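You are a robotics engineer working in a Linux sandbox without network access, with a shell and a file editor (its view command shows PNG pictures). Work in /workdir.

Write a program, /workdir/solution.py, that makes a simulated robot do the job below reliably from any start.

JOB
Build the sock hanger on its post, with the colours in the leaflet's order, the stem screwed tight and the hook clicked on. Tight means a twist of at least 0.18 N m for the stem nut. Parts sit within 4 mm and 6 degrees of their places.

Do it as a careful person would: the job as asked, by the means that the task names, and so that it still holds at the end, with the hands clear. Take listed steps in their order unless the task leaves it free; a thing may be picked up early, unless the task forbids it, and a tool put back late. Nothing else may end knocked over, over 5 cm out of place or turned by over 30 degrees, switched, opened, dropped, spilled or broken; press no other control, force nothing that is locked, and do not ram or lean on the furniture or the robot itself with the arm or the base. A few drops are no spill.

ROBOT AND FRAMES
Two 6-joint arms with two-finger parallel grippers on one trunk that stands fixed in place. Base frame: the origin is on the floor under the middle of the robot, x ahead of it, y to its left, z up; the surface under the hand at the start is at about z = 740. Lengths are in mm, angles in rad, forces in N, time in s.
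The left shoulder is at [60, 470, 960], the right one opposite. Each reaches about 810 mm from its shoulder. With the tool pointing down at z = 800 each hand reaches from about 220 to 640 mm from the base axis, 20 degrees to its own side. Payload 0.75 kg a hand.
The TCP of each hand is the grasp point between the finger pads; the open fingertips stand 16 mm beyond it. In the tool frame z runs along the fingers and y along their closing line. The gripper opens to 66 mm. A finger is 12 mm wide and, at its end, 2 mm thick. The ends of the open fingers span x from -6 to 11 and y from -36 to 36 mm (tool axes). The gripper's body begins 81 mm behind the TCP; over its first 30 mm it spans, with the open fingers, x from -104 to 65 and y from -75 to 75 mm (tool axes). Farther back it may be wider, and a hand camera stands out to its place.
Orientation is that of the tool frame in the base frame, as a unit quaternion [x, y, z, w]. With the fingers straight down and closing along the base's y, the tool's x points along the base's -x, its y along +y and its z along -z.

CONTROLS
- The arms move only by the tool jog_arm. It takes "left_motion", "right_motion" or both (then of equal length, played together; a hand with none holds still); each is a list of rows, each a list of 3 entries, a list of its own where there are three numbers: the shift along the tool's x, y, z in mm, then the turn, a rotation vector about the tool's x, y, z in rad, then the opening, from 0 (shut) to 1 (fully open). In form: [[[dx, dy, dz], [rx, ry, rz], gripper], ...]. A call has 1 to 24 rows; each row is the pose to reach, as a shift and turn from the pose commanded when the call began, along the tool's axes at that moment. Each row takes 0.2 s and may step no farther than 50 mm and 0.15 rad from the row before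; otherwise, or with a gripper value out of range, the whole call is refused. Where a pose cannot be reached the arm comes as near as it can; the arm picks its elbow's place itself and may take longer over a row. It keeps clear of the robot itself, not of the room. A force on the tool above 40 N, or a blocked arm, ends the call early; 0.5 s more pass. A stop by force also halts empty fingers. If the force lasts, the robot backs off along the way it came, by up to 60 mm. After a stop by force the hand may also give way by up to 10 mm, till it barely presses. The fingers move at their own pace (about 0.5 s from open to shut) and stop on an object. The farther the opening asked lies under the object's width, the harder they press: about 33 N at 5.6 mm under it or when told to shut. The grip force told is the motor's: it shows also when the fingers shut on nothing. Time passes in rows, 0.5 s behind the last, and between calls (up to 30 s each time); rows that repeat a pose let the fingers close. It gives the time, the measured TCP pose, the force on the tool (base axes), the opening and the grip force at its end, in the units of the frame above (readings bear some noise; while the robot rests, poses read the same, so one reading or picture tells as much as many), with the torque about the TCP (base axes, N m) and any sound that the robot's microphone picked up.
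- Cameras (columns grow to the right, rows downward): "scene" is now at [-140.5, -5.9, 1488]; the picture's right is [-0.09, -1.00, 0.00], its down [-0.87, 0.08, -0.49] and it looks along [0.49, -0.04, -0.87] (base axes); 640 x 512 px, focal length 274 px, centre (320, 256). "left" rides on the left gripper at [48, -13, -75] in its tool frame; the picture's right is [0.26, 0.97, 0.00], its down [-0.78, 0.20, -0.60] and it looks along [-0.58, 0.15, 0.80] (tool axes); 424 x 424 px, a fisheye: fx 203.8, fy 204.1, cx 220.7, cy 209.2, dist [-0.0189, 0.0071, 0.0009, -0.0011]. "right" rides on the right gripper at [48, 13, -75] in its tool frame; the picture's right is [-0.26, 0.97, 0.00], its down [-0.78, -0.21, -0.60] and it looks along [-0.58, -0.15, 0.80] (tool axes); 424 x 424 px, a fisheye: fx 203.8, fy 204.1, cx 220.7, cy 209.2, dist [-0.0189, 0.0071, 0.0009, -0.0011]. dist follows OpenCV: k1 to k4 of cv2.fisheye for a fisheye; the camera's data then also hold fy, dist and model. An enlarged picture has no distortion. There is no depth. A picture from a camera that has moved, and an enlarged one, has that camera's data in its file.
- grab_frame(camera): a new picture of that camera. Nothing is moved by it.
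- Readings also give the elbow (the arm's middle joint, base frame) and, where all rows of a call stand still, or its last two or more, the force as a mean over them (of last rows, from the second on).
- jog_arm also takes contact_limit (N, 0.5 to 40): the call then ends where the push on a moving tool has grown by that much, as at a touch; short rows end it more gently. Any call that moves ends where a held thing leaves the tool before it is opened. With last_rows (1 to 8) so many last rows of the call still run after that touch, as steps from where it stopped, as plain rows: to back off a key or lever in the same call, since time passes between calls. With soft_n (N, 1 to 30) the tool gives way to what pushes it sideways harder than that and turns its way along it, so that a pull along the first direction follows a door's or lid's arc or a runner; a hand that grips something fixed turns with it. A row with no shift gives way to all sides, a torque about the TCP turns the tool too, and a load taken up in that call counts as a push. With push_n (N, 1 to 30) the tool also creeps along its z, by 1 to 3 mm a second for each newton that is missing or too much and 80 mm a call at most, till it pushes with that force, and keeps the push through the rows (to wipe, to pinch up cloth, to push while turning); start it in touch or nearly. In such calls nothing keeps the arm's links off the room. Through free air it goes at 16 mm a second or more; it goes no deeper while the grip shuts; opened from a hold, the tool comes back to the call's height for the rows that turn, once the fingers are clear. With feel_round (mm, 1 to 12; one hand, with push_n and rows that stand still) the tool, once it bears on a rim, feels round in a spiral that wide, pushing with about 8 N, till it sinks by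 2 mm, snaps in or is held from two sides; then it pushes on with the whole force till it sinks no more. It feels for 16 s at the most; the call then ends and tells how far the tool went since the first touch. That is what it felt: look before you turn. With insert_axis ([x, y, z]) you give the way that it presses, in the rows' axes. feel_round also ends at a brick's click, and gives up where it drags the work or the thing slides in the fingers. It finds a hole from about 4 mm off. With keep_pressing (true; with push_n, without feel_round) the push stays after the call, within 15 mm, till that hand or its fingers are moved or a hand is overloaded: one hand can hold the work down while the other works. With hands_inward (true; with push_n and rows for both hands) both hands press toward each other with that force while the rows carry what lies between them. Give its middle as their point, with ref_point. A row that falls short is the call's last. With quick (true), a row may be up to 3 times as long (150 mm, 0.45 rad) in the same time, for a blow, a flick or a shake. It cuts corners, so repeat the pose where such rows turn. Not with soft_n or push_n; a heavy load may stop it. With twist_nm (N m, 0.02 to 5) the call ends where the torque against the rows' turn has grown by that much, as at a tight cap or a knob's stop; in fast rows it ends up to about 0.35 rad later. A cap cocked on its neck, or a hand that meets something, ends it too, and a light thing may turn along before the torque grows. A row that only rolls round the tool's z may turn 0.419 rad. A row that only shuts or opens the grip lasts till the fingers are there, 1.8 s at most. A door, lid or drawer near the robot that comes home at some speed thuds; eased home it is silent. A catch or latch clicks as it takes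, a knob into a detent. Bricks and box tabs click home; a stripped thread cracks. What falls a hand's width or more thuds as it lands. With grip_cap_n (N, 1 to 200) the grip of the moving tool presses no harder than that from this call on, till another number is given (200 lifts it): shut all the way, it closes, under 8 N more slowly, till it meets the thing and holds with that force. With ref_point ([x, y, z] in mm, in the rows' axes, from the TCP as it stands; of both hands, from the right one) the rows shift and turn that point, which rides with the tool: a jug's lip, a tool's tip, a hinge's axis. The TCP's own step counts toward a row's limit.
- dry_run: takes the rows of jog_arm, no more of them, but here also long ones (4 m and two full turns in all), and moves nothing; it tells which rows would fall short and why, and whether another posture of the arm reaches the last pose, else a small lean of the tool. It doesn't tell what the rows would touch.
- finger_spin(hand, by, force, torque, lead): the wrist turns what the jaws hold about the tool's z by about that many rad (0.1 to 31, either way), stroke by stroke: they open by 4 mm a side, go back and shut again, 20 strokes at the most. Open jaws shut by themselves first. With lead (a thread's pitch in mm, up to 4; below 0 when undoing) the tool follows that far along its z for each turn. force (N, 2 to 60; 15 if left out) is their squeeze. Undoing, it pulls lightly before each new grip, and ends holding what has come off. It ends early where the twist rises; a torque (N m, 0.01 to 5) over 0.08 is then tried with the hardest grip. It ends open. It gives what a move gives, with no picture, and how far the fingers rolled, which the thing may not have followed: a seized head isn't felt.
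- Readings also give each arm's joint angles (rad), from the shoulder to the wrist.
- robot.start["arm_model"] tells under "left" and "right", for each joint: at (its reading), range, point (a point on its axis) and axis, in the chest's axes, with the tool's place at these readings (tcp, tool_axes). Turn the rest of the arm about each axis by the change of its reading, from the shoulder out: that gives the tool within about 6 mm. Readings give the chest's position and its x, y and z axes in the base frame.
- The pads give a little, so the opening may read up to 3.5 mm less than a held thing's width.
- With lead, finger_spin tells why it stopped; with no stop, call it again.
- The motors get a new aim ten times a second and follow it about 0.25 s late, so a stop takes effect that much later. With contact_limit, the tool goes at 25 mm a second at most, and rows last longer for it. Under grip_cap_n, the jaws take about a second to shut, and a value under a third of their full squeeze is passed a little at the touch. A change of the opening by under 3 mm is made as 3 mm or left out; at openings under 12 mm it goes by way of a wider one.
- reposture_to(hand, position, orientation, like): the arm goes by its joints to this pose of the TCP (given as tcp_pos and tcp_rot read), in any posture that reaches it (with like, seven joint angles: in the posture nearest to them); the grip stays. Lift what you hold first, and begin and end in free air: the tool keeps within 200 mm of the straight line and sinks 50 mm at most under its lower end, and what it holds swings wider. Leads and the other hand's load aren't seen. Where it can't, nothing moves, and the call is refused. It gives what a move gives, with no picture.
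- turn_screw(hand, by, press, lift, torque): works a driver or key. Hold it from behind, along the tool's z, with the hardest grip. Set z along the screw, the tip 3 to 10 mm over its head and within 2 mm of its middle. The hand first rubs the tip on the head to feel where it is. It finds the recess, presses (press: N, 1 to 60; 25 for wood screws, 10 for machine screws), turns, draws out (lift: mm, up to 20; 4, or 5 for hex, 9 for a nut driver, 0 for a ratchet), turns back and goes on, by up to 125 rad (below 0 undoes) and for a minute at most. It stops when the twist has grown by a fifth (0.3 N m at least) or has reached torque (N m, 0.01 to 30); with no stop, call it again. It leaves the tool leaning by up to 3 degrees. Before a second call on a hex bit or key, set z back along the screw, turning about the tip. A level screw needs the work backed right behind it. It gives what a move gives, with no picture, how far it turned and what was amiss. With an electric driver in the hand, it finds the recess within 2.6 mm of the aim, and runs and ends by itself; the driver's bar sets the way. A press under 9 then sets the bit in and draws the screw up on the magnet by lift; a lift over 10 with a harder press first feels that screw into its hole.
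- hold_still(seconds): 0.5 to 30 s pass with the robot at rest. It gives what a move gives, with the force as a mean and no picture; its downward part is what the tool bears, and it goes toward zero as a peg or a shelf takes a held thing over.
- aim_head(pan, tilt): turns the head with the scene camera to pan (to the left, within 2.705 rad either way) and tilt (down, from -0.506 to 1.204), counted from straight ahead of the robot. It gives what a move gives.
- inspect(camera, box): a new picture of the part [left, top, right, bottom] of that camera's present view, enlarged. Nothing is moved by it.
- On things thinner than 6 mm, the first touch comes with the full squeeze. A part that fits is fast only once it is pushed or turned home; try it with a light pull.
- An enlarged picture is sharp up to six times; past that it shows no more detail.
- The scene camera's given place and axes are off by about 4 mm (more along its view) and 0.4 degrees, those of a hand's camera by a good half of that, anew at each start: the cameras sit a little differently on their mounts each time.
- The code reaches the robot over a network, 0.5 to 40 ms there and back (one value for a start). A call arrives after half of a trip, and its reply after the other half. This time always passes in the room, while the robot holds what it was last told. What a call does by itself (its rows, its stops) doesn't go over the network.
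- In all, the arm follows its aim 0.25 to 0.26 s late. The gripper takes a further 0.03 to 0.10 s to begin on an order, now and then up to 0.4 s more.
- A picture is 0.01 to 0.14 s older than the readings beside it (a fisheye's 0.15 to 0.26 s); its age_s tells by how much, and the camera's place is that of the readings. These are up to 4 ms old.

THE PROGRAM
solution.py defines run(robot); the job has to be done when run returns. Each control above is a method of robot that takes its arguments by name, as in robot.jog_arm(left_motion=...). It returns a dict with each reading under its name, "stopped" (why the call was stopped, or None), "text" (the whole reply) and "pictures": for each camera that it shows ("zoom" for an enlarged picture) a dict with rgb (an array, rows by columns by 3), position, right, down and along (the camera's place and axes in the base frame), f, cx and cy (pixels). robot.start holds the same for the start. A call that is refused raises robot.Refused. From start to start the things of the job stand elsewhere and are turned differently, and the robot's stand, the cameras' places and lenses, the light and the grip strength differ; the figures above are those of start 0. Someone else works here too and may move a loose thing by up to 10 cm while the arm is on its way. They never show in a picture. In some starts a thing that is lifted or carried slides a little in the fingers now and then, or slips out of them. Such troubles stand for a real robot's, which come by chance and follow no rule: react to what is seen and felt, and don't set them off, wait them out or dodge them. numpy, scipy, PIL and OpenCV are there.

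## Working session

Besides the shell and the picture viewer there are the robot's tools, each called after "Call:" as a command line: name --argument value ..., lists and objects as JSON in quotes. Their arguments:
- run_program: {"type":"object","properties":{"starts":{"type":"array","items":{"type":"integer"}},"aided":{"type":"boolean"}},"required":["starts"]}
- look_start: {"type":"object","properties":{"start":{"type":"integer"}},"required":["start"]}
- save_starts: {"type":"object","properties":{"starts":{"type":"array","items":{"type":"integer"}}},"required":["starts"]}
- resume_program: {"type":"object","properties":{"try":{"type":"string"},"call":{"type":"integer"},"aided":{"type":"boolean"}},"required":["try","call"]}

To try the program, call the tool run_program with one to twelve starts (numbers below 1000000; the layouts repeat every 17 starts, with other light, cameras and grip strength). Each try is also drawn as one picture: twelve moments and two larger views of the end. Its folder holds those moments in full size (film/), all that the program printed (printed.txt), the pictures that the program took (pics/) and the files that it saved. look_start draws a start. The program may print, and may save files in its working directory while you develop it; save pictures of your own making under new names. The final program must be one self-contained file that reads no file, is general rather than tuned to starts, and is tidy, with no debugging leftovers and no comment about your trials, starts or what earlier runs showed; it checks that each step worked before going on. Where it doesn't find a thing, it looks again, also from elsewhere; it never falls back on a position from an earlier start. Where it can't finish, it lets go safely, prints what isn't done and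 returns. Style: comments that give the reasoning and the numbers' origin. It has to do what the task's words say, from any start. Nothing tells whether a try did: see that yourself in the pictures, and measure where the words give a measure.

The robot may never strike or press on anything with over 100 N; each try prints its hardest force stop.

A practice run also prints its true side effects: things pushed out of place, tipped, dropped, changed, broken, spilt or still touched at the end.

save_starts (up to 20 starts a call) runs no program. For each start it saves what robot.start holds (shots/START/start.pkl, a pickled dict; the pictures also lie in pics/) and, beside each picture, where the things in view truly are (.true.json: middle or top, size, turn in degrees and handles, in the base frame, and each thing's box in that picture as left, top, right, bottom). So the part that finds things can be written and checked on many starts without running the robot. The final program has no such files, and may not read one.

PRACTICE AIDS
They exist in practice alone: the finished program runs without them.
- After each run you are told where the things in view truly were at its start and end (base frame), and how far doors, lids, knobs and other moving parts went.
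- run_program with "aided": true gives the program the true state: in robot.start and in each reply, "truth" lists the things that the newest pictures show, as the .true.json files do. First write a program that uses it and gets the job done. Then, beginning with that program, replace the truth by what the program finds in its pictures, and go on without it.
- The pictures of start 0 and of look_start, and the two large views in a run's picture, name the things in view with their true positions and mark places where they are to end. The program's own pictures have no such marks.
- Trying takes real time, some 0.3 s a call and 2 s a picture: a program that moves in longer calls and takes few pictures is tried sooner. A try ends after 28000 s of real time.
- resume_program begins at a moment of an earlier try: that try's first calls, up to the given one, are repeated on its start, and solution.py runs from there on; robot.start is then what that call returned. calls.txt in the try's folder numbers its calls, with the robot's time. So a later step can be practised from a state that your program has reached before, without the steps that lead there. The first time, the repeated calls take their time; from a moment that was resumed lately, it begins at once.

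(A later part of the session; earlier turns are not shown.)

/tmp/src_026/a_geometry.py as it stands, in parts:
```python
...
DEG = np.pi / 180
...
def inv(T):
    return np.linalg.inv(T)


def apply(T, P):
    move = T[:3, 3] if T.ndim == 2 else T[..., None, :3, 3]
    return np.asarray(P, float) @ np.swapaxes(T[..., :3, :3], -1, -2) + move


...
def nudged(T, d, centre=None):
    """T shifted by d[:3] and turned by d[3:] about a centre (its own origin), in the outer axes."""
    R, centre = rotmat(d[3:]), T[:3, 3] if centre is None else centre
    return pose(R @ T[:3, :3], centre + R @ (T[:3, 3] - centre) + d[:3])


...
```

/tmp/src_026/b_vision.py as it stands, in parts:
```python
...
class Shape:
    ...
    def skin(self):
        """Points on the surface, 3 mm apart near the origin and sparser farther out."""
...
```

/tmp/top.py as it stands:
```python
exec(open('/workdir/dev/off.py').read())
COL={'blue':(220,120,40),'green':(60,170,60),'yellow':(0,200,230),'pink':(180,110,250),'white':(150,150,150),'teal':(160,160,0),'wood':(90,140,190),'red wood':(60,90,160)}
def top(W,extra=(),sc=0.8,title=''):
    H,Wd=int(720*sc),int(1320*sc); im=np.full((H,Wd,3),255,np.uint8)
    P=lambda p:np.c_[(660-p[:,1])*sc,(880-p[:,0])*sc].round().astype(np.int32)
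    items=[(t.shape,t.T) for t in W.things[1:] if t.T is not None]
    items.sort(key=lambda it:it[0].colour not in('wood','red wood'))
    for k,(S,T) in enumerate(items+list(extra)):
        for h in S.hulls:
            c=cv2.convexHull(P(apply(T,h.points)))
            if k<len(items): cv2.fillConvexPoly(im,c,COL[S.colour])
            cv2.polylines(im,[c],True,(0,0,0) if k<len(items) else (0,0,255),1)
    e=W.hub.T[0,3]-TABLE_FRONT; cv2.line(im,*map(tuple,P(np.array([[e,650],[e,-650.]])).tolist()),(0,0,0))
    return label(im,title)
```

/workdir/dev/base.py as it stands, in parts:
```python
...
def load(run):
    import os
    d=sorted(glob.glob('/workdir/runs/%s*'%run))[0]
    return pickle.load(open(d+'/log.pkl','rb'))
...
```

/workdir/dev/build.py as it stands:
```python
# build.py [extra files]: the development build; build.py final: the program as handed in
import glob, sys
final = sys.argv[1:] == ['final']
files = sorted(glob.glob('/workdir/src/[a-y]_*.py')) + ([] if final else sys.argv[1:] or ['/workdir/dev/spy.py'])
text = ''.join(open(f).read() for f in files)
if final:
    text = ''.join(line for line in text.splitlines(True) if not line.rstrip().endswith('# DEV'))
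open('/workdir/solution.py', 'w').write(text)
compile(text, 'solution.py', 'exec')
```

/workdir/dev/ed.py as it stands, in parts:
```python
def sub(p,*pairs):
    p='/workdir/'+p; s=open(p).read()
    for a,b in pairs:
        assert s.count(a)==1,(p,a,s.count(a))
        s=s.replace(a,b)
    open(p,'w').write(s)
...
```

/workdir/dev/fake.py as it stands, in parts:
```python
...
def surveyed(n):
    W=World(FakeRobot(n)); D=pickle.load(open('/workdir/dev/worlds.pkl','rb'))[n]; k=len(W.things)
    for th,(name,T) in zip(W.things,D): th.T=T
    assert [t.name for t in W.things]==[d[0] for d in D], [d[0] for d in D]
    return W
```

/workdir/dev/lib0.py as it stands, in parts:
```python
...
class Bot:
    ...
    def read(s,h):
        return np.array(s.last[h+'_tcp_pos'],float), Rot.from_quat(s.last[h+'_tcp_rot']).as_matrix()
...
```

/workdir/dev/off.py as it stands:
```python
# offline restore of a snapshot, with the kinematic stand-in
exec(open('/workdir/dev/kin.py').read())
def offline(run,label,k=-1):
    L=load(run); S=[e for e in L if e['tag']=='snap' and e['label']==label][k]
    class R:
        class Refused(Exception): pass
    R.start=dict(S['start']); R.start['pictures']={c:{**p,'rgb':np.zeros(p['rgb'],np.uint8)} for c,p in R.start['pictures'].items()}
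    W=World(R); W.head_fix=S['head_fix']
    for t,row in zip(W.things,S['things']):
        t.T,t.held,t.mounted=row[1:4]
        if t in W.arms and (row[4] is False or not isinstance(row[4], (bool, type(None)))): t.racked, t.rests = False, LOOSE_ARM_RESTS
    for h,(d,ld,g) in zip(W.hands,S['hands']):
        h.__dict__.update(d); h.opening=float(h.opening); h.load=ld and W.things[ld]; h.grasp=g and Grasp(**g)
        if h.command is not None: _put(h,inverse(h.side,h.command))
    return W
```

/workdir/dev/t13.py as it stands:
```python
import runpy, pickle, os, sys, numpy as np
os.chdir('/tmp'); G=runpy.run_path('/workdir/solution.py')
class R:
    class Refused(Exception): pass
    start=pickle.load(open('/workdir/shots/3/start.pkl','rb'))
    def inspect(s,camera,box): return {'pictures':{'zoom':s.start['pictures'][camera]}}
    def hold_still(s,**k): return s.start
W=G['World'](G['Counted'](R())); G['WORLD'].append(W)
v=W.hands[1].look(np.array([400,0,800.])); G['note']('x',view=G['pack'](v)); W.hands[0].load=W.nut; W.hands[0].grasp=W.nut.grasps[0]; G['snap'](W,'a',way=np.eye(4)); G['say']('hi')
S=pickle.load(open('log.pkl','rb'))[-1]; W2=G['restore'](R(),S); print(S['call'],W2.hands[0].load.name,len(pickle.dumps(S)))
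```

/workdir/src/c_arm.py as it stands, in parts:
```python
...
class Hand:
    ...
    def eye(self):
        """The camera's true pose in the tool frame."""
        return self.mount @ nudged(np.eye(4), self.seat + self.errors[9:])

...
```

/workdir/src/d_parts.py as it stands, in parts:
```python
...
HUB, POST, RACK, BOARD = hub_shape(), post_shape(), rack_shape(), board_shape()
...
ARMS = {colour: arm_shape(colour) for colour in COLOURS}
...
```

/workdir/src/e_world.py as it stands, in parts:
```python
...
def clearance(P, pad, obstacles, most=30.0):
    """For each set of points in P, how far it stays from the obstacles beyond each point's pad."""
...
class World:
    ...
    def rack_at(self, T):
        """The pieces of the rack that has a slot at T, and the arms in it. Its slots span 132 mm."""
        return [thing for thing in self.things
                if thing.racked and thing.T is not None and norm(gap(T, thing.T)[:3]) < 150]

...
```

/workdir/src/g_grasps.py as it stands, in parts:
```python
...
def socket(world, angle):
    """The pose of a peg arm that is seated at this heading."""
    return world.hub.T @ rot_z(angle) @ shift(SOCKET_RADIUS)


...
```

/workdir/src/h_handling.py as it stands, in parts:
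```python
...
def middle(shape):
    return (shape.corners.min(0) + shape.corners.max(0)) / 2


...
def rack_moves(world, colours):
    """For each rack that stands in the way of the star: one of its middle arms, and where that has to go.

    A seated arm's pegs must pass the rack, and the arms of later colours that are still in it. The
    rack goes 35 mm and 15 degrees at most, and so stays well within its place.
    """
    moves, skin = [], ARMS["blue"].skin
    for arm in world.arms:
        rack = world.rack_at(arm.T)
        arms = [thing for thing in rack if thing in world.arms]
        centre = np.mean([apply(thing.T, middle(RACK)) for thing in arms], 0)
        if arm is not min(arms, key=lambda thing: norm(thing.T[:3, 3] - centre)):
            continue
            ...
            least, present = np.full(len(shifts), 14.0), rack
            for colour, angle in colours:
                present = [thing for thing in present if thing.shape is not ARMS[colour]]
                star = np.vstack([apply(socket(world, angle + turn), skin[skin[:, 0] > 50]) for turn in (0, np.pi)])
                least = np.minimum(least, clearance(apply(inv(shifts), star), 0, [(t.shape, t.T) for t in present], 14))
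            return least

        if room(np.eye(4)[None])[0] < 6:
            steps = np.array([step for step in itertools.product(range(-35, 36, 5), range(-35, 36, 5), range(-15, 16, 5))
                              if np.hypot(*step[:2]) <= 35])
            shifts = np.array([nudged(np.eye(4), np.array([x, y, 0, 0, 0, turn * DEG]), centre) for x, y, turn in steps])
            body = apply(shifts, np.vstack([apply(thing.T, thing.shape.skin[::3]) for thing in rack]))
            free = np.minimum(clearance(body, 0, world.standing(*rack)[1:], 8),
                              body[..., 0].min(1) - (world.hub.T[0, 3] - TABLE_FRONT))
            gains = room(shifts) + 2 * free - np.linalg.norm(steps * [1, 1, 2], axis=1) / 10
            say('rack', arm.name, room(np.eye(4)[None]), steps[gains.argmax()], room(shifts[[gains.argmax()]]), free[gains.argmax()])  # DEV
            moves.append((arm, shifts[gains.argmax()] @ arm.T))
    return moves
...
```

```bash
cd /workdir && export OMP_NUM_THREADS=1 OPENBLAS_NUM_THREADS=1; cat > /tmp/q3.py <<'E'
exec(open('/tmp/top.py').read())
colours=[('blue', 90*DEG), ('green', 135*DEG), ('yellow', 0.0), ('pink', 45*DEG)]
W=surveyed(13); arm=[a for a in W.arms if a.T[1,3]>0][0]; rack=W.rack_at(arm.T); arms=[t for t in rack if t in W.arms]
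centre = np.mean([apply(thing.T, middle(RACK)) for thing in arms], 0); skin=ARMS['blue'].skin
steps=np.array([s for s in itertools.product(range(-45,46,5),range(-45,46,5),range(-25,26,5)) if np.hypot(*s[:2])<=45])
shifts = np.array([nudged(np.eye(4), np.array([x, y, 0, 0, 0, turn * DEG]), centre) for x, y, turn in steps])
present=rack; C=[]
for colour, angle in colours:
    present = [thing for thing in present if thing.shape is not ARMS[colour]]
    star = np.vstack([apply(socket(W, angle + turn), skin[skin[:, 0] > 50]) for turn in (0, np.pi)])
    C.append(clearance(apply(inv(shifts), star), 0, [(t.shape, t.T) for t in present], 30))
C=np.array(C).T; r=np.hypot(*steps[:,:2].T)
for lim,a in ((35,15),(35,20),(35,25),(40,15),(40,20),(45,20)):
    ok=np.nonzero((r<=lim)&(abs(steps[:,2])<=a))[0]; b=ok[np.argsort(-C[ok].min(1))[:3]]
    print(lim,a,[(steps[k].tolist(),C[k].round(1).tolist()) for k in b])
for f in glob.glob('/workdir/shots/13/pics/*scene.true.json'):
    for t in json.load(open(f))['things']:
        if 'rack' in t['name'] or 'pink' in t['name']: print(t)
E
python3 /tmp/q3.py
```

```text
35 15 [([-15, 30, 15], [4.6, 7.0, 30.0, 30.0]), ([25, 15, -10], [4.1, 8.5, 30.0, 30.0]), ([30, 15, -10], [3.9, 7.5, 30.0, 30.0])]
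35 20 [([-15, 30, 20], [7.8, 12.7, 30.0, 30.0]), ([-20, 25, 20], [7.5, 5.6, 30.0, 30.0]), ([0, 35, 20], [5.6, 25.5, 30.0, 30.0])]
35 25 [([-15, 30, 25], [10.5, 16.5, 30.0, 30.0]), ([-20, 25, 25], [10.6, 9.4, 30.0, 30.0]), ([-10, 30, 25], [8.7, 19.9, 30.0, 30.0])]
40 15 [([-15, 35, 15], [8.6, 10.1, 30.0, 30.0]), ([0, 40, 15], [6.5, 24.6, 30.0, 30.0]), ([-10, 35, 15], [5.6, 14.0, 30.0, 30.0])]
40 20 [([-15, 35, 20], [11.5, 16.1, 30.0, 30.0]), ([-20, 30, 20], [11.2, 9.0, 30.0, 30.0]), ([-15, 35, 15], [8.6, 10.1, 30.0, 30.0])]
45 20 [([-20, 40, 20], [18.5, 15.8, 30.0, 30.0]), ([-15, 40, 20], [15.2, 19.5, 30.0, 30.0]), ([-10, 40, 20], [12.9, 23.2, 30.0, 30.0])]
{'name': 'pink peg arm', 'centre': [364.0, -290.0, 785.0], 'size': [144.0, 12.0, 71.0], 'yaw': -8.0, 'tilt': 2, 'foot_top_z': [747.0, 823.0], 'box': [425, 221, 437, 264]}
{'name': 'pink peg arm', 'centre': [459.0, 172.0, 785.0], 'size': [144.0, 12.0, 71.0], 'yaw': 22.0, 'tilt': 2, 'foot_top_z': [747.0, 823.0], 'box': [267, 192, 283, 229]}
{'name': 'arm rack', 'centre': [410.0, 223.0, 774.0], 'size': [170.0, 120.0, 68.0], 'yaw': -68.0, 'tilt': 0, 'foot_top_z': [740.0, 808.0], 'box': [228, 214, 291, 259]}
{'name': 'arm rack', 'centre': [348.0, -221.0, 774.0], 'size': [170.0, 120.0, 68.0], 'yaw': -98.0, 'tilt': 0, 'foot_top_z': [740.0, 808.0], 'box': [373, 237, 441, 281]}
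```

```bash
cd /workdir && cat > /tmp/ed2.py <<'E'
exec(open('/workdir/dev/ed.py').read())
sub('src/h_handling.py',('''goes 35 mm and 15 degrees at most, and so stays well within its place.''','''goes 40 mm and 20 degrees at most, and so stays within its place (5 cm, 30 degrees).'''),
('''itertools.product(range(-35, 36, 5), range(-35, 36, 5), range(-15, 16, 5))
                              if np.hypot(*step[:2]) <= 35])''','''itertools.product(range(-40, 41, 5), range(-40, 41, 5), range(-20, 21, 5))
                              if np.hypot(*step[:2]) <= 40])'''))
E
python3 /tmp/ed2.py && python3 dev/build.py && python3 dev/t13.py
```

```text
1 stem nut 6895
```

Call:
run_program --starts '[302,310,306,304]'

```text
start 302: the program ran to its end; ended at 1348 s after 985 calls; force stops 0; side effects: none; picture: runs/027_start302/film.png
truly, at the start (base frame, mm): blue peg arm middle [442.0, 212.0, 785.0], turned 22.0 degrees; green peg arm middle [377.0, -203.0, 785.0], turned -8.0 degrees; yellow peg arm middle [409.0, 294.0, 785.0], turned 22.0 degrees; pink peg arm middle [364.0, -290.0, 785.0], turned -8.0 degrees; blue peg arm middle [383.0, -160.0, 785.0], turned -8.0 degrees; green peg arm middle [425.0, 253.0, 785.0], turned 22.0 degrees; yellow peg arm middle [371.0, -247.0, 785.0], turned -8.0 degrees; pink peg arm middle [459.0, 172.0, 785.0], turned 22.0 degrees; locking disc middle [640.0, 174.0, 749.0], turned 55.0 degrees; stem nut middle [537.0, -111.0, 754.0], turned -51.0 degrees; swivel hook middle [658.0, -315.0, 747.0], turned -113.0 degrees; arm rack middle [348.0, -221.0, 774.0], turned -98.0 degrees; eight-sided hub middle [480.0, 50.0, 831.0], turned -90.0 degrees; arm rack middle [410.0, 223.0, 774.0], turned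 -68.0 degrees
truly, at the end (base frame, mm): blue peg arm middle [483.0, 146.0, 799.0], turned 89.0 degrees; green peg arm middle [546.0, -20.0, 799.0], turned -46.0 degrees; yellow peg arm middle [576.0, 48.0, 799.0], turned -1.0 degrees; pink peg arm middle [410.0, -17.0, 799.0], turned -136.0 degrees; blue peg arm middle [477.0, -46.0, 799.0], turned -91.0 degrees; green peg arm middle [414.0, 119.0, 799.0], turned 134.0 degrees; yellow peg arm middle [384.0, 52.0, 799.0], turned 179.0 degrees; pink peg arm middle [550.0, 116.0, 799.0], turned 44.0 degrees; locking disc middle [480.0, 50.0, 846.0], turned -40.0 degrees; stem nut middle [480.0, 50.0, 888.0], turned -173.0 degrees; swivel hook middle [480.0, 50.0, 952.0], turned -180.0 degrees; arm rack middle [391.0, 262.0, 774.0], turned -52.0 degrees; arm rack middle [350.0, -220.0, 774.0], turned -98.0 degrees; peg board middle [565.0, -260.0, 751.0], turned -90.0 degrees
Trying again, since the yellow peg arm has slid in the fingers.
Trying again, since the pink peg arm has slid in the fingers.
Trying again, since the pink peg arm has slid in the fingers.
The stem nut is down, and tightened with 0.37 N m.
The sock hanger is built.

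start 310: the program ran to its end; ended at 1394 s after 1027 calls; force stops 0; side effects: none; picture: runs/027_start310/film.png
truly, at the start (base frame, mm): blue peg arm middle [417.0, 259.0, 785.0], turned 4.0 degrees; green peg arm middle [363.0, -227.0, 785.0], turned 15.0 degrees; yellow peg arm middle [411.0, 347.0, 785.0], turned 4.0 degrees; pink peg arm middle [387.0, -311.0, 785.0], turned 15.0 degrees; blue peg arm middle [352.0, -184.0, 785.0], turned 15.0 degrees; green peg arm middle [414.0, 303.0, 785.0], turned 4.0 degrees; yellow peg arm middle [375.0, -269.0, 785.0], turned 15.0 degrees; pink peg arm middle [420.0, 215.0, 785.0], turned 4.0 degrees; locking disc middle [563.0, 191.0, 749.0], turned 75.0 degrees; stem nut middle [406.0, -121.0, 754.0], turned 173.0 degrees; swivel hook middle [532.0, -397.0, 747.0], turned 134.0 degrees; arm rack middle [345.0, -255.0, 774.0], turned -75.0 degrees; eight-sided hub middle [480.0, 50.0, 831.0], turned -90.0 degrees; arm rack middle [390.0, 280.0, 774.0], turned -86.0 degrees; peg board middle [565.0, -260.0, 751.0], turned -90.0 degrees
truly, at the end (base frame, mm): blue peg arm middle [483.0, 146.0, 799.0], turned 88.0 degrees; green peg arm middle [546.0, -20.0, 799.0], turned -47.0 degrees; yellow peg arm middle [576.0, 48.0, 799.0], turned -2.0 degrees; pink peg arm middle [410.0, -16.0, 799.0], turned -137.0 degrees; blue peg arm middle [477.0, -46.0, 799.0], turned -92.0 degrees; green peg arm middle [414.0, 120.0, 799.0], turned 133.0 degrees; yellow peg arm middle [384.0, 52.0, 799.0], turned 178.0 degrees; pink peg arm middle [550.0, 116.0, 799.0], turned 43.0 degrees; locking disc middle [481.0, 50.0, 846.0], turned 130.0 degrees; stem nut middle [480.0, 50.0, 888.0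], turned -99.0 degrees; swivel hook middle [480.0, 50.0, 952.0], turned 179.0 degrees; arm rack middle [384.0, 284.0, 774.0], turned -84.0 degrees; arm rack middle [344.0, -255.0, 774.0], turned -72.0 degrees; peg board middle [565.0, -260.0, 751.0], turned -90.0 degrees
Trying again, since the left arm was stopped: stopped in row 5 (left hand): the held thing left the tool; the commanded pose is now the measured one.
Trying again, since the pink peg arm has slid in the fingers.
Trying again, since the pink peg arm has slid in the fingers.
The stem nut is down, and tightened with 0.38 N m.
Trying again, since the right arm was stopped: stopped in row 16 (right hand): the held thing left the tool; the commanded pose is now the measured one.
The sock hanger is built.

start 306: the program ran to its end; ended at 1328 s after 983 calls; force stops 0; side effects: none; picture: runs/027_start306/film.png
truly, at the start (base frame, mm): blue peg arm middle [375.0, 234.0, 785.0], turned -5.0 degrees; green peg arm middle [382.0, -327.0, 785.0], turned -5.0 degrees; yellow peg arm middle [382.0, 322.0, 785.0], turned -5.0 degrees; pink peg arm middle [375.0, -414.0, 785.0], turned -5.0 degrees; blue peg arm middle [386.0, -283.0, 785.0], turned -5.0 degrees; green peg arm middle [379.0, 278.0, 785.0], turned -5.0 degrees; yellow peg arm middle [378.0, -371.0, 785.0], turned -5.0 degrees; pink peg arm middle [372.0, 191.0, 785.0], turned -5.0 degrees; locking disc middle [576.0, 58.0, 749.0], turned -144.0 degrees; stem nut middle [301.0, -145.0, 754.0], turned 4.0 degrees; swivel hook middle [652.0, -120.0, 747.0], turned -64.0 degrees; eight-sided hub middle [430.0, 0.0, 831.0], turned -90.0 degrees; arm rack middle [352.0, 258.0, 774.0], turned -95.0 degrees; arm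 rack middle [355.0, -346.0, 774.0], turned -95.0 degrees; peg board middle [515.0, -310.0, 751.0], turned -90.0 degrees
truly, at the end (base frame, mm): blue peg arm middle [430.0, 96.0, 799.0], turned 90.0 degrees; green peg arm middle [498.0, -68.0, 799.0], turned -45.0 degrees; yellow peg arm middle [526.0, 0.0, 799.0], turned 0.0 degrees; pink peg arm middle [362.0, -68.0, 799.0], turned -135.0 degrees; blue peg arm middle [429.0, -96.0, 799.0], turned -90.0 degrees; green peg arm middle [361.0, 68.0, 799.0], turned 135.0 degrees; yellow peg arm middle [333.0, 0.0, 799.0], turned -180.0 degrees; pink peg arm middle [498.0, 68.0, 799.0], turned 45.0 degrees; locking disc middle [430.0, 0.0, 846.0], turned -139.0 degrees; stem nut middle [430.0, 0.0, 888.0], turned -78.0 degrees; swivel hook middle [373.0, 85.0, 747.0], turned 79.0 degrees; arm rack middle [351.0, -348.0, 774.0], turned -94.0 degrees; arm rack middle [351.0, 258.0, 774.0], turned -95.0 degrees; peg board middle [515.0, -310.0, 751.0], turned -90.0 degrees
The stem nut is down, and tightened with 0.38 N m.
Trying again, since the hook has not clicked on.
Trying again, since no hand can get at the hook.
Trying again, since no hand can get at the hook.
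Trying again, since no hand can get at the hook.
Trying again, since no hand can get at the hook.
Giving up, since no hand can get at the hook.
Not done: hook

start 304: the program ran to its end; ended at 1140 s after 838 calls; force stops 0; side effects: none; picture: runs/027_start304/film.png
truly, at the start (base frame, mm): blue peg arm middle [420.0, 268.0, 785.0], turned -1.0 degrees; green peg arm middle [468.0, -358.0, 785.0], turned 8.0 degrees; yellow peg arm middle [421.0, 356.0, 785.0], turned -1.0 degrees; pink peg arm middle [481.0, -445.0, 785.0], turned 8.0 degrees; blue peg arm middle [462.0, -314.0, 785.0], turned 8.0 degrees; green peg arm middle [421.0, 312.0, 785.0], turned -1.0 degrees; yellow peg arm middle [474.0, -401.0, 785.0], turned 8.0 degrees; pink peg arm middle [419.0, 224.0, 785.0], turned -1.0 degrees; locking disc middle [562.0, 304.0, 749.0], turned 172.0 degrees; stem nut middle [624.0, -209.0, 754.0], turned 54.0 degrees; swivel hook middle [712.0, -383.0, 747.0], turned -1.0 degrees; arm rack middle [395.0, 291.0, 774.0], turned -91.0 degrees; eight-sided hub middle [530.0, -50.0, 831.0], turned -90.0 degrees; arm rack middle [446.0, -383.0, 774.0], turned -82.0 degrees; peg board middle [618.0, -325.0, 751.0], turned -105.0 degrees
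truly, at the end (base frame, mm): blue peg arm middle [529.0, 46.0, 799.0], turned 90.0 degrees; green peg arm middle [597.0, -119.0, 799.0], turned -45.0 degrees; yellow peg arm middle [626.0, -51.0, 799.0], turned 0.0 degrees; pink peg arm middle [462.0, -119.0, 799.0], turned -135.0 degrees; blue peg arm middle [530.0, -147.0, 799.0], turned -90.0 degrees; green peg arm middle [462.0, 18.0, 799.0], turned 135.0 degrees; yellow peg arm middle [433.0, -50.0, 799.0], turned 180.0 degrees; pink peg arm middle [598.0, 18.0, 799.0], turned 45.0 degrees; locking disc middle [529.0, -51.0, 846.0], turned 66.0 degrees; stem nut middle [530.0, -50.0, 888.0], turned 92.0 degrees; swivel hook middle [530.0, -50.0, 952.0], turned 161.0 degrees; arm rack middle [444.0, -381.0, 774.0], turned -81.0 degrees; arm rack middle [396.0, 290.0, 774.0], turned -91.0 degrees; peg board middle [618.0, -325.0, 751.0], turned -105.0 degrees
The stem nut is down, and tightened with 0.51 N m.
The sock hanger is built.
```

```bash
cd /workdir; for s in 302 310 306 304; do echo "== $s"; grep -E "TROUBLE|HEARD|SHORT|DRY|rack|dragged|slid " runs/027_start$s/say.txt | cut -c1-210; done; tail -42 runs/027_start306/say.txt | cut -c1-210 | head -36
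```

```text
== 302
 110 rack blue peg arm [-6.59] [-15  35  20] [12.52] 8.0
 133 dragged [-0.47 -2.19  0.93] mm [-0.41  0.36 -1.42] deg [-0.02 -0.97 -0.42] mm [-0.74 -0.54 -4.07] deg
 147 DRY right hand would fall short: row 15, 16, 17, 18, 19, 20, 21, 22, 23, 24 (row 15: joint 6 at its end (1 is at the shoulder); short by 9.0 mm and 1.588 rad; another posture of the arm reaches the last p
 188 DRY right hand would fall short: row 16, 17, 18, 21, 22, 23, 24 (row 16: joint 6 at its end (1 is at the shoulder); short by 2.0 mm and 1.815 rad; another posture of the arm reaches the last pose)
 216 DRY left hand would fall short: row 17, 18, 19, 20, 21, 22, 23, 24 (row 17: joint 6 at its end (1 is at the shoulder); short by 5.0 mm and 1.414 rad; another posture of the arm reaches the last pose)
 254 DRY left hand would fall short: row 17, 18, 19, 20, 21, 22, 23, 24 (row 17: joint 4 at its end (1 is at the shoulder); short by 6.0 mm and 3.037 rad; another posture of the arm reaches the last pose)
 416 DRY right hand would fall short: row 19 (row 19: the arm is stretched; short by 20.0 mm and 5.096 rad; another posture of the arm reaches the last pose)
 440 DRY right hand would fall short: row 19 (row 19: joint 6 at its end (1 is at the shoulder); short by 23.0 mm and 3.91 rad; another posture of the arm reaches the last pose)
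 560 DRY right hand would fall short: row 22 (row 22: the arm is stretched; short by 30.0 mm and 5.672 rad; another posture of the arm reaches the last pose)
 574 TROUBLE the yellow peg arm has slid in the fingers 
 623 DRY right hand would fall short: row 24 (row 24: joint 6 at its end (1 is at the shoulder); short by 6.0 mm and 3.229 rad; another posture of the arm reaches the last pose)
 667 TROUBLE the pink peg arm has slid in the fingers 
 704 TROUBLE the pink peg arm has slid in the fingers 
 827 DRY right hand would fall short: row 14, 15, 16, 17, 18, 19, 20, 21, 22, 23, 24 (row 14: joint 6 at its end (1 is at the shoulder); short by 4.0 mm and 2.478 rad; another posture of the arm reaches the la
 915 DRY left hand would fall short: row 16, 17, 18, 19, 20, 21, 22, 23, 24 (row 16: joint 6 at its end (1 is at the shoulder); short by 6.0 mm and 1.92 rad; another posture of the arm reaches the last pose)
 973 DRY right hand would fall short: row 22 (row 22: the arm is stretched; short by 47.0 mm and 4.695 rad; another posture of the arm reaches the last pose)
1017 HEARD None stopped in row 2 (right hand): it sank and bears again, or is held from two sides; the commanded pose is now the measured one
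1026 DRY right hand would fall short: row 22 (row 22: joint 4 at its end (1 is at the shoulder); short by 8.0 mm and 3.63 rad; another posture of the arm reaches the last pose)
1334 HEARD snap None
== 310
 120 rack blue peg arm [-1.81] [-10  10   5] [14.] 8.0
 139 dragged [ 0.88 -3.71  1.24] mm [ 0.32  0.69 -1.37] deg [ 1.37 -2.84  1.29] mm [ 1.09  1.15 -3.7 ] deg
 155 DRY right hand would fall short: row 18 (row 18: the arm would meet the other arm; short by 23.0 mm and 5.393 rad; another posture of the arm reaches the last pose)
 155 DRY right hand would fall short: row 18 (row 18: joint 2 at its end (1 is at the shoulder); short by 45.0 mm and 5.219 rad; another posture of the arm reaches the last pose)
 191 DRY right hand would fall short: row 18, 19, 20, 21, 22, 23, 24 (row 18: joint 6 at its end (1 is at the shoulder); short by 3.0 mm and 1.902 rad; another posture of the arm reaches the last pose)
 218 DRY left hand would fall short: row 17, 18, 19, 20, 21, 22, 23, 24 (row 17: joint 6 at its end (1 is at the shoulder); short by 5.0 mm and 1.484 rad; another posture of the arm reaches the last pose)
 272 HEARD None stopped in row 5 (left hand): the held thing left the tool; the commanded pose is now the measured one
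 272 TROUBLE the left arm was stopped: stopped in row 5 (left hand): the held thing left the tool; the commanded pose is now the measured one 
 439 DRY right hand would fall short: row 20, 21, 22, 23, 24 (row 20: joint 6 at its end (1 is at the shoulder); short by 19.0 mm and 2.321 rad; another posture of the arm reaches the last pose)
 582 DRY right hand would fall short: row 24 (row 24: joint 6 at its end (1 is at the shoulder); short by 6.0 mm and 3.351 rad; another posture of the arm reaches the last pose)
 627 TROUBLE the pink peg arm has slid in the fingers 
 642 DRY left hand would fall short: row 19, 20, 21, 22, 23, 24 (row 19: joint 6 at its end (1 is at the shoulder); short by 1.0 mm and 1.309 rad; another posture of the arm reaches the last pose)
 712 TROUBLE the pink peg arm has slid in the fingers 
 785 DRY left hand would fall short: row 22, 23, 24 (row 22: joint 4 at its end (1 is at the shoulder); short by 2.0 mm and 0.681 rad; another posture of the arm reaches the last pose)
 824 DRY left hand would fall short: row 16, 17, 18, 19, 20, 21, 22, 23, 24 (row 16: joint 4 at its end (1 is at the shoulder); short by 2.0 mm and 2.793 rad; another posture of the arm reaches the last pose)
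 873 DRY right hand would fall short: row 20 (row 20: the arm is stretched; short by 15.0 mm and 5.515 rad; another posture of the arm reaches the last pose)
 930 DRY right hand would fall short: row 19 (row 19: joint 6 at its end (1 is at the shoulder); short by 24.0 mm and 4.067 rad; another posture of the arm reaches the last pose)
 953 DRY left hand would fall short: row 15, 16, 17, 18, 19, 20, 21, 22, 23, 24 (row 15: joint 6 at its end (1 is at the shoulder); short by 7.0 mm and 2.915 rad; another posture of the arm reaches the last po
1311 DRY right hand would fall short: row 15 (row 15: joint 2 at its end (1 is at the shoulder); short by 28.0 mm and 5.131 rad; another posture of the arm reaches the last pose)
1316 HEARD None stopped in row 16 (right hand): the held thing left the tool; the commanded pose is now the measured one
1316 TROUBLE the right arm was stopped: stopped in row 16 (right hand): the held thing left the tool; the commanded pose is now the measured one 
1380 HEARD snap None
== 306
 160 DRY right hand would fall short: row 12 (row 12: joint 6 at its end (1 is at the shoulder); short by 2.0 mm and 0.052 rad; another posture of the arm reaches the last pose)
 205 DRY right hand would fall short: row 16, 17, 18, 19, 20, 21, 22 (row 16: joint 4 at its end (1 is at the shoulder); short by 3.0 mm and 1.484 rad; another posture of the arm reaches the last pose)
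 307 DRY left hand would fall short: row 23, 24 (row 23: joint 6 at its end (1 is at the shoulder); short by 3.0 mm and 1.501 rad; another posture of the arm reaches the last pose)
 338 DRY right hand would fall short: row 22, 23, 24 (row 22: joint 4 at its end (1 is at the shoulder); short by 3.0 mm and 0.698 rad; another posture of the arm reaches the last pose)
 540 DRY left hand would fall short: row 24 (row 24: joint 6 at its end (1 is at the shoulder); short by 6.0 mm and 3.211 rad; another posture of the arm reaches the last pose)
 546 DRY right hand would fall short: row 23, 24 (row 23: joint 6 at its end (1 is at the shoulder); short by 4.0 mm and 0.96 rad; another posture of the arm reaches the last pose)
 584 DRY right hand would fall short: row 24 (row 24: joint 6 at its end (1 is at the shoulder); short by 5.0 mm and 3.246 rad; another posture of the arm reaches the last pose)
 682 DRY right hand would fall short: row 18, 19, 20, 21, 22, 23, 24 (row 18: joint 6 at its end (1 is at the shoulder); short by 4.0 mm and 0.768 rad; another posture of the arm reaches the last pose)
 738 DRY right hand would fall short: row 20 (row 20: joint 6 at its end (1 is at the shoulder); short by 11.0 mm and 3.927 rad; another posture of the arm reaches the last pose)
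1090 DRY right hand would fall short: row 22, 23, 24 (row 22: joint 4 at its end (1 is at the shoulder); short by 3.0 mm and 0.785 rad; another posture of the arm reaches the last pose)
1099 DRY right hand would fall short: row 17, 18, 19, 20, 21, 22, 23, 24 (row 17: joint 6 at its end (1 is at the shoulder); short by 8.0 mm and 1.641 rad; another posture of the arm reaches the last pose)
1169 HEARD None stopped in row 2 (right hand): it sank and bears again, or is held from two sides; the commanded pose is now the measured one
1186 HEARD thud None
1240 DRY right hand would fall short: row 14, 15, 16, 17, 18, 19, 20, 21, 22, 23, 24 (row 14: joint 6 at its end (1 is at the shoulder); short by 2.0 mm and 1.187 rad; another posture of the arm reaches the la
1256 TROUBLE the hook has not clicked on 
1270 DRY right hand would fall short: row 16 (row 16: joint 4 at its end (1 is at the shoulder); short by 6.0 mm and 3.91 rad; another posture of the arm reaches the last pose)
1279 TROUBLE no hand can get at the hook 
1293 TROUBLE no hand can get at the hook 
1305 TROUBLE no hand can get at the hook 
1317 TROUBLE no hand can get at the hook 
1328 TROUBLE no hand can get at the hook 
== 304
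 222 DRY left hand would fall short: row 23, 24 (row 23: joint 6 at its end (1 is at the shoulder); short by 5.0 mm and 2.217 rad; another posture of the arm reaches the last pose)
 294 DRY right hand would fall short: row 20, 21, 22, 23, 24 (row 20: joint 6 at its end (1 is at the shoulder); short by 8.0 mm and 2.356 rad; another posture of the arm reaches the last pose)
 612 DRY left hand would fall short: row 20, 21, 22, 23, 24 (row 20: joint 6 at its end (1 is at the shoulder); short by 18.0 mm and 2.339 rad; another posture of the arm reaches the last pose)
1045 DRY right hand would fall short: row 17 (row 17: joint 6 at its end (1 is at the shoulder); short by 3.0 mm and 2.653 rad; another posture of the arm reaches the last pose)
1117 HEARD None stopped in row 2 (right hand): it sank and bears again, or is held from two sides; the commanded pose is now the measured one
1125 HEARD snap None
1170 measure [0.69 0.71 0.68 0.7 ] [255 289  80 234] tool [0.79 0.67 2.24] mm [-0.22  0.18  0.12] deg part [-0.04 -0.11  0.25] mm [-0.14  0.1  -0.11] deg
1175   push 6 [-2.09  1.31 -0.29] [6.9, 8.1, 8.4] 16.6
1176   push 9 [-2.12  1.42 -0.48] [8.7, 8.1, 11.4] 16.6
1177   push 12 [-2.31  1.24 -0.39] [2.7, 4.7, 12.4] 16.6
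1178   push 15 [-2.26  1.49 -0.48] [7.5, 8.0, 16.5] 16.6
1179   push 18 [-2.35  1.43 -0.7 ] [3.5, 7.0, 19.1] 16.8
1180   push 21 [-2.49  1.36 -0.7 ] [1.0, 4.7, 21.3] 16.8
1182   push 24 [-2.49  1.33 -0.7 ] [6.5, 7.6, 24.3] 16.8
1183   push 27 [-2.49  1.32 -0.7 ] [6.9, 9.3, 27.0] 16.8
1184   push 30 [-2.62  1.19 -0.81] [9.5, 13.2, 29.4] 16.8
1186 HEARD thud None
1189 measure [0.03 0.09 0.67 0.74] [257 287 110 250] tool [-0.31 -1.04  1.49] mm [-1.61 -0.12 -0.54] deg part [  0.02  -0.34 -14.79] mm [ 0.37 -4.28  1.07] deg
1189 watch 270 45
1193 measure [0.03 0.01 0.68 0.71] [259 278 112 248] tool [-0.34 -0.78  0.96] mm [-1.61 -0.15 -0.8 ] deg part [  0.17  -0.66 -11.98] mm [ 1.42 -3.65  1.94] deg
1193 watch 300 25
1197 measure [0.02 0.03 0.68 0.7 ] [275 300 111 242] tool [-0.37 -0.8   0.15] mm [-1.34 -0.22 -0.09] deg part [ 0.53  0.18 -9.15] mm [-0.99  0.43 -0.28] deg
1197   seated hook False [0.05 0.   5.  ] mm [ -0.  -0. 180.] deg
1208 watch 105 25
1213 measure [0.22 0.2  0.72 0.65] [281 212 249 265] tool [-0.91 -1.86 -0.88] mm [ 0.91 -1.11  0.09] deg part [0.58 0.92 9.24] mm [-3.01  4.11  0.48] deg
1213 watch 75 25
1217 measure [0.21 0.07 0.71 0.76] [259 147 241 252] tool [-1.41 -2.05 -0.57] mm [ 1.02 -1.39 -0.37] deg part [-0.38  0.21  9.93] mm [-1.92 -2.29  2.  ] deg
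1217 watch 105 45
1221 measure [0.22 0.08 0.72 0.72] [272 253 253 259] tool [-0.96 -1.85 -0.55] mm [ 0.86 -1.07 -0.09] deg part [-0.37  0.77 11.28] mm [-4.16  5.41  2.08] deg
1227   push 6 [-1.53  1.08 -7.78] [0.9, -2.1, 7.1] 0.0
1228   push 9 [-1.51  1.04 -7.98] [0.6, -1.7, 10.6] 0.0
1229   push 12 [-1.54  1.11 -7.93] [0.0, 0.5, 12.2] 0.0
1230   push 15 [-1.52  1.19 -8.03] [0.7, -0.1, 15.8] 0.0
1236 measure [0.26 0.07 0.71 0.73] [122 333 242 277] tool [-1.12 -1.8  -1.45] mm [ 0.87 -1.17  0.84] deg part [ 0.47  2.43 15.76] mm [-1.86 -1.47 -0.79] deg
1236 watch 75 45
1240 measure [0.24 0.05 0.71 0.74] [111 334 248 242] tool [-0.97 -1.71 -1.61] mm [ 0.89 -1.13  0.39] deg part [ 0.09  2.   16.57] mm [-2.29  0.39 -0.48] deg
1240 DRY right hand would fall short: row 14, 15, 16, 17, 18, 19, 20, 21, 22, 23, 24 (row 14: joint 6 at its end (1 is at the shoulder); short by 2.0 mm and 1.187 rad; another posture of the arm reaches the la
1240 watch 30 15
1256 measure [0.27 0.18 0.71 0.74] [106 205 254 295] tool [-0.57 -1.65 -1.32] mm [ 0.89 -0.84  0.92] deg part [ 0.35  1.68 17.29] mm [-3.02  3.92 -0.15] deg
1256   seated hook False [0.05 0.   5.  ] mm [ -0.  -0. 180.] deg
1256 TROUBLE the hook has not clicked on 
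1270 DRY right hand would fall short: row 16 (row 16: joint 4 at its end (1 is at the shoulder); short by 6.0 mm and 3.91 rad; another posture of the arm reaches the last pose)
```

```bash
cd /workdir && awk '$1>=1085 && $1<=1176' runs/027_start306/say.txt | grep -v DRY | cut -c1-330; echo; awk '$1>=1085' runs/027_start304/say.txt | grep -v DRY | cut -c1-230; cat dev/showm.py; python3 - <<'E'
import pickle
L=pickle.load(open('/workdir/runs/027_start306/log.pkl','rb'))
M=[e for e in L if e['tag']=='measure']
print([(i,e['name']) for i,e in enumerate(M) if e['name']=='hook'])
E
```

```text
1086   twists -0.1 [ 0.05 -0.07  0.01  0.07  0.03  0.1   0.29  0.38] 25.8 [-0.76  1.06 -1.03] [-6.22  1.77 -4.64] [9.2, -13.9, 1.7]
1090 watch 75 15
1099 measure [0.69 0.74 0.61 0.7 ] [168 207 160 139] tool [-0.52  0.57 -0.62] mm [-0.83 -0.42  3.35] deg part [-0.07  1.   -0.42] mm [-1.07 -0.71 -0.46] deg
1099   seated stem nut True [-0.08  1.   -0.42] mm [-1.08 -0.72 -0.44] deg
1099 plan hook right [0,13/-0t] 0.5 
1110 sight hook 2 0.76 [ 0.96 -3.76 -2.1 ] mm [0.67 0.23 1.03] deg
1116 close right width 16.8 [ 0.14 -0.63 -0.26] mm [ 0.35 -0.15  0.06] deg
1118 way 18 [0.22 0.22 0.22 0.22 0.22 0.22 0.23 0.23 0.23 0.23 0.32 0.46 0.87 1.01 1.09]
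1128 watch 270 25
1133 measure [0.62 0.72 0.68 0.77] [271 285  80 298] tool [0.6  1.19 3.05] mm [ 1.82 -0.93  0.47] deg part [-0.04  0.63  2.17] mm [-1.07 -0.13  3.62] deg
1138 measure [0.7  0.69 0.65 0.75] [266 292  71 276] tool [ 0.84 -3.91 -2.94] mm [ 2.59  0.02 -1.08] deg part [-0.52  0.5  -0.14] mm [0.05 0.31 0.81] deg
1144 measure [0.69 0.68 0.68 0.75] [271 289  81 275] tool [-0.94  2.76  2.21] mm [-1.91  0.11 -0.06] deg part [ 0.54 -0.07  0.06] mm [-0.06 -0.26  0.24] deg
1150 measure [0.69 0.67 0.64 0.75] [267 291  70 271] tool [ 1.17 -2.79 -2.54] mm [ 1.93 -0.11 -0.47] deg part [-0.49 -0.24 -0.2 ] mm [0.01 0.15 0.18] deg
1157   deep [ 0.28  1.14 12.3 ] mm [   0.36    1.   -179.76] deg
1158 measure [0.68 0.68 0.68 0.75] [268 293  80 260] tool [-1.62  2.23  2.52] mm [-1.47 -0.11  0.23] deg part [0.11 0.12 0.1 ] mm [-0.17 -0.35  0.06] deg
1169 HEARD None stopped in row 2 (right hand): it sank and bears again, or is held from two sides; the commanded pose is now the measured one
1169   felt t since the first touch: [-1.1, 6.1, -14.3]
1170 measure [0.69 0.71 0.68 0.7 ] [255 289  80 234] tool [0.79 0.67 2.24] mm [-0.22  0.18  0.12] deg part [-0.04 -0.11  0.25] mm [-0.14  0.1  -0.11] deg
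1175   push 6 [-2.09  1.31 -0.29] [6.9, 8.1, 8.4] 16.6
1176   push 9 [-2.12  1.42 -0.48] [8.7, 8.1, 11.4] 16.6

1090 measure [0.66 0.67 0.69 0.77] [273 287 120 301] tool [-1.41 -0.8  -0.12] mm [ 1.11 -0.37 -0.06] deg part [-0.15 -1.4   0.58] mm [-0.81 -0.13 -0.18] deg
1096 measure [0.65 0.7  0.68 0.77] [274 285 111 274] tool [-0.17 -0.02 -1.62] mm [-0.72  0.27  0.3 ] deg part [ 0.6  -0.16  0.03] mm [-0.32 -0.24  0.1 ] deg
1099 measure [0.66 0.69 0.69 0.77] [275 284 113 276] tool [ 0.22  0.24 -0.1 ] mm [ 0.78 -0.08  0.29] deg part [-0.36 -0.32  0.05] mm [-0.47  0.18 -0.06] deg
1105   deep [ 0.98  0.85 12.04] mm [ -0.36  -0.91 160.06] deg
1106 measure [0.66 0.69 0.66 0.77] [276 284 112 269] tool [-0.84  0.31  0.15] mm [0.09 0.23 0.14] deg part [ 0.19 -0.05  0.36] mm [ 0.24 -0.09 -0.23] deg
1117 HEARD None stopped in row 2 (right hand): it sank and bears again, or is held from two sides; the commanded pose is now the measured one
1117   felt since the first touch: [-4.5, -3.8, -12.7]
chest position: [-0.0, -0.1, 960.0]
chest axes: [[1.0, 0.0, 0.0], [0.0, 1.0, 0.0], [0.0, 0.0, 1.0]]
head pan, tilt: [-0.145, 1.018]
stopped in row 2 (right hand): it sank and bears again, or is held from two sides; the commanded pose is now the measured one
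1118 measure [0.65 0.68 0.63 0.74] [281 282 102 243] tool [1.29 6.23 4.26] mm [-2.81  1.13 -0.88] deg part [ 0.25 -0.77 -0.24] mm [-1.03  0.62 -0.68] deg
1122   push 6 [ 0.15 -0.06 -0.55] [0.8, 3.0, 8.5] 17.0
1123   push 9 [ 0.58  0.34 -0.74] [4.4, 3.6, 12.4] 17.0
1124   push 12 [ 0.54  0.3  -1.11] [0.8, 2.9, 14.6] 17.0
1125 HEARD snap None
1125   push 15 [ 0.99  0.75 -2.22] [7.6, 7.8, 16.6] 17.0
1130 measure [0.66 0.68 0.64 0.76] [337 335  90 242] tool [-0.61 -7.61 -2.61] mm [ 0.35 -0.92  0.9 ] deg part [-0.15  0.   -3.67] mm [-0.82 -0.3  -0.68] deg
1130   seated hook True [-0.18  0.08  1.86] mm [ -0.64   1.06 159.32] deg
1140 END []
exec(open('/workdir/dev/base.py').read())
# showm.py run slice [scale cols]: measure views with the fitted edges
def shape_of(n): return ARMS[n.split()[0]] if 'peg arm' in n else {'hub':HUB,'disc':DISC,'stem nut':NUT,'hook':HOOK,'post':POST,'rack':RACK,'board':BOARD,'leaflet':LEAFLET,'furniture':FURNITURE}[n]
if __name__=='__main__':
  L=load(sys.argv[1]); E=[(i,e) for i,e in enumerate(L) if e['tag']=='measure']; print(len(E)); ims=[]
  for i,e in (eval('E[%s]'%sys.argv[2]) if ':' in sys.argv[2] else [E[int(k)] for k in sys.argv[2].split(',')]):
    v=unpack(e['view']); x=e['x']; c=e['centre']; ride=x[e['k']]
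    items=[(shape_of(e['name']),nudged(e['part'],x[0]*e.get('held',1)+x[2]-ride,c))]+[(shape_of(n),nudged(T,-ride,c)) for n,T in e['things'] if n in e['refs']]
    hid=[(gripper_shape(round(e['widths'][0])),nudged(e['own'],x[0]-ride,c)),(gripper_shape(round(e['widths'][1])),nudged(e['mate'],x[1]-ride,c))]+[(shape_of(n),nudged(T,-ride,c)) for n,T in e['things'][1:] if T is not None and n not in e['refs']]
    im=v.rgb.astype(np.uint8)[:,:,::-1].copy(); im=cv2.resize(im,None,fx=1.5,fy=1.5,interpolation=cv2.INTER_CUBIC)
    for b,(S,T) in enumerate(items):
        t=Trace(S,T,v,hid+items[:b]+items[b+1:])
        for (u,w),k in zip((t.uv+0.5)*1.5-0.5,t.kind): cv2.circle(im,(int(u*16),int(w*16)),12,[(255,0,0),(0,0,255),(0,255,0)][k],-1,cv2.LINE_AA,4)
    ims.append(label(im,str(i)))
  sheet(ims,int(sys.argv[4]) if len(sys.argv)>4 else 2,sc=float(sys.argv[3]) if len(sys.argv)>3 else 1)
[(100, 'hook'), (101, 'hook'), (102, 'hook'), (103, 'hook'), (104, 'hook'), (105, 'hook'), (106, 'hook'), (107, 'hook'), (108, 'hook'), (109, 'hook'), (110, 'hook'), (111, 'hook'), (112, 'hook'), (113, 'hook'), (114, 'hook'), (115, 'hook'), (116, 'hook'), (117, 'hook'), (118, 'hook'), (119, 'hook'), (120, 'hook'), (121, 'hook'), (122, 'hook'), (123, 'hook'), (124, 'hook'), (125, 'hook'), (126, 'hook'), (127, 'hook'), (128, 'hook'), (129, 'hook')]
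```

```bash
cd /workdir && python3 dev/showm.py 027_start306 104,105,106,107,108,109,110,111 0.6 4
```

```text
130
```

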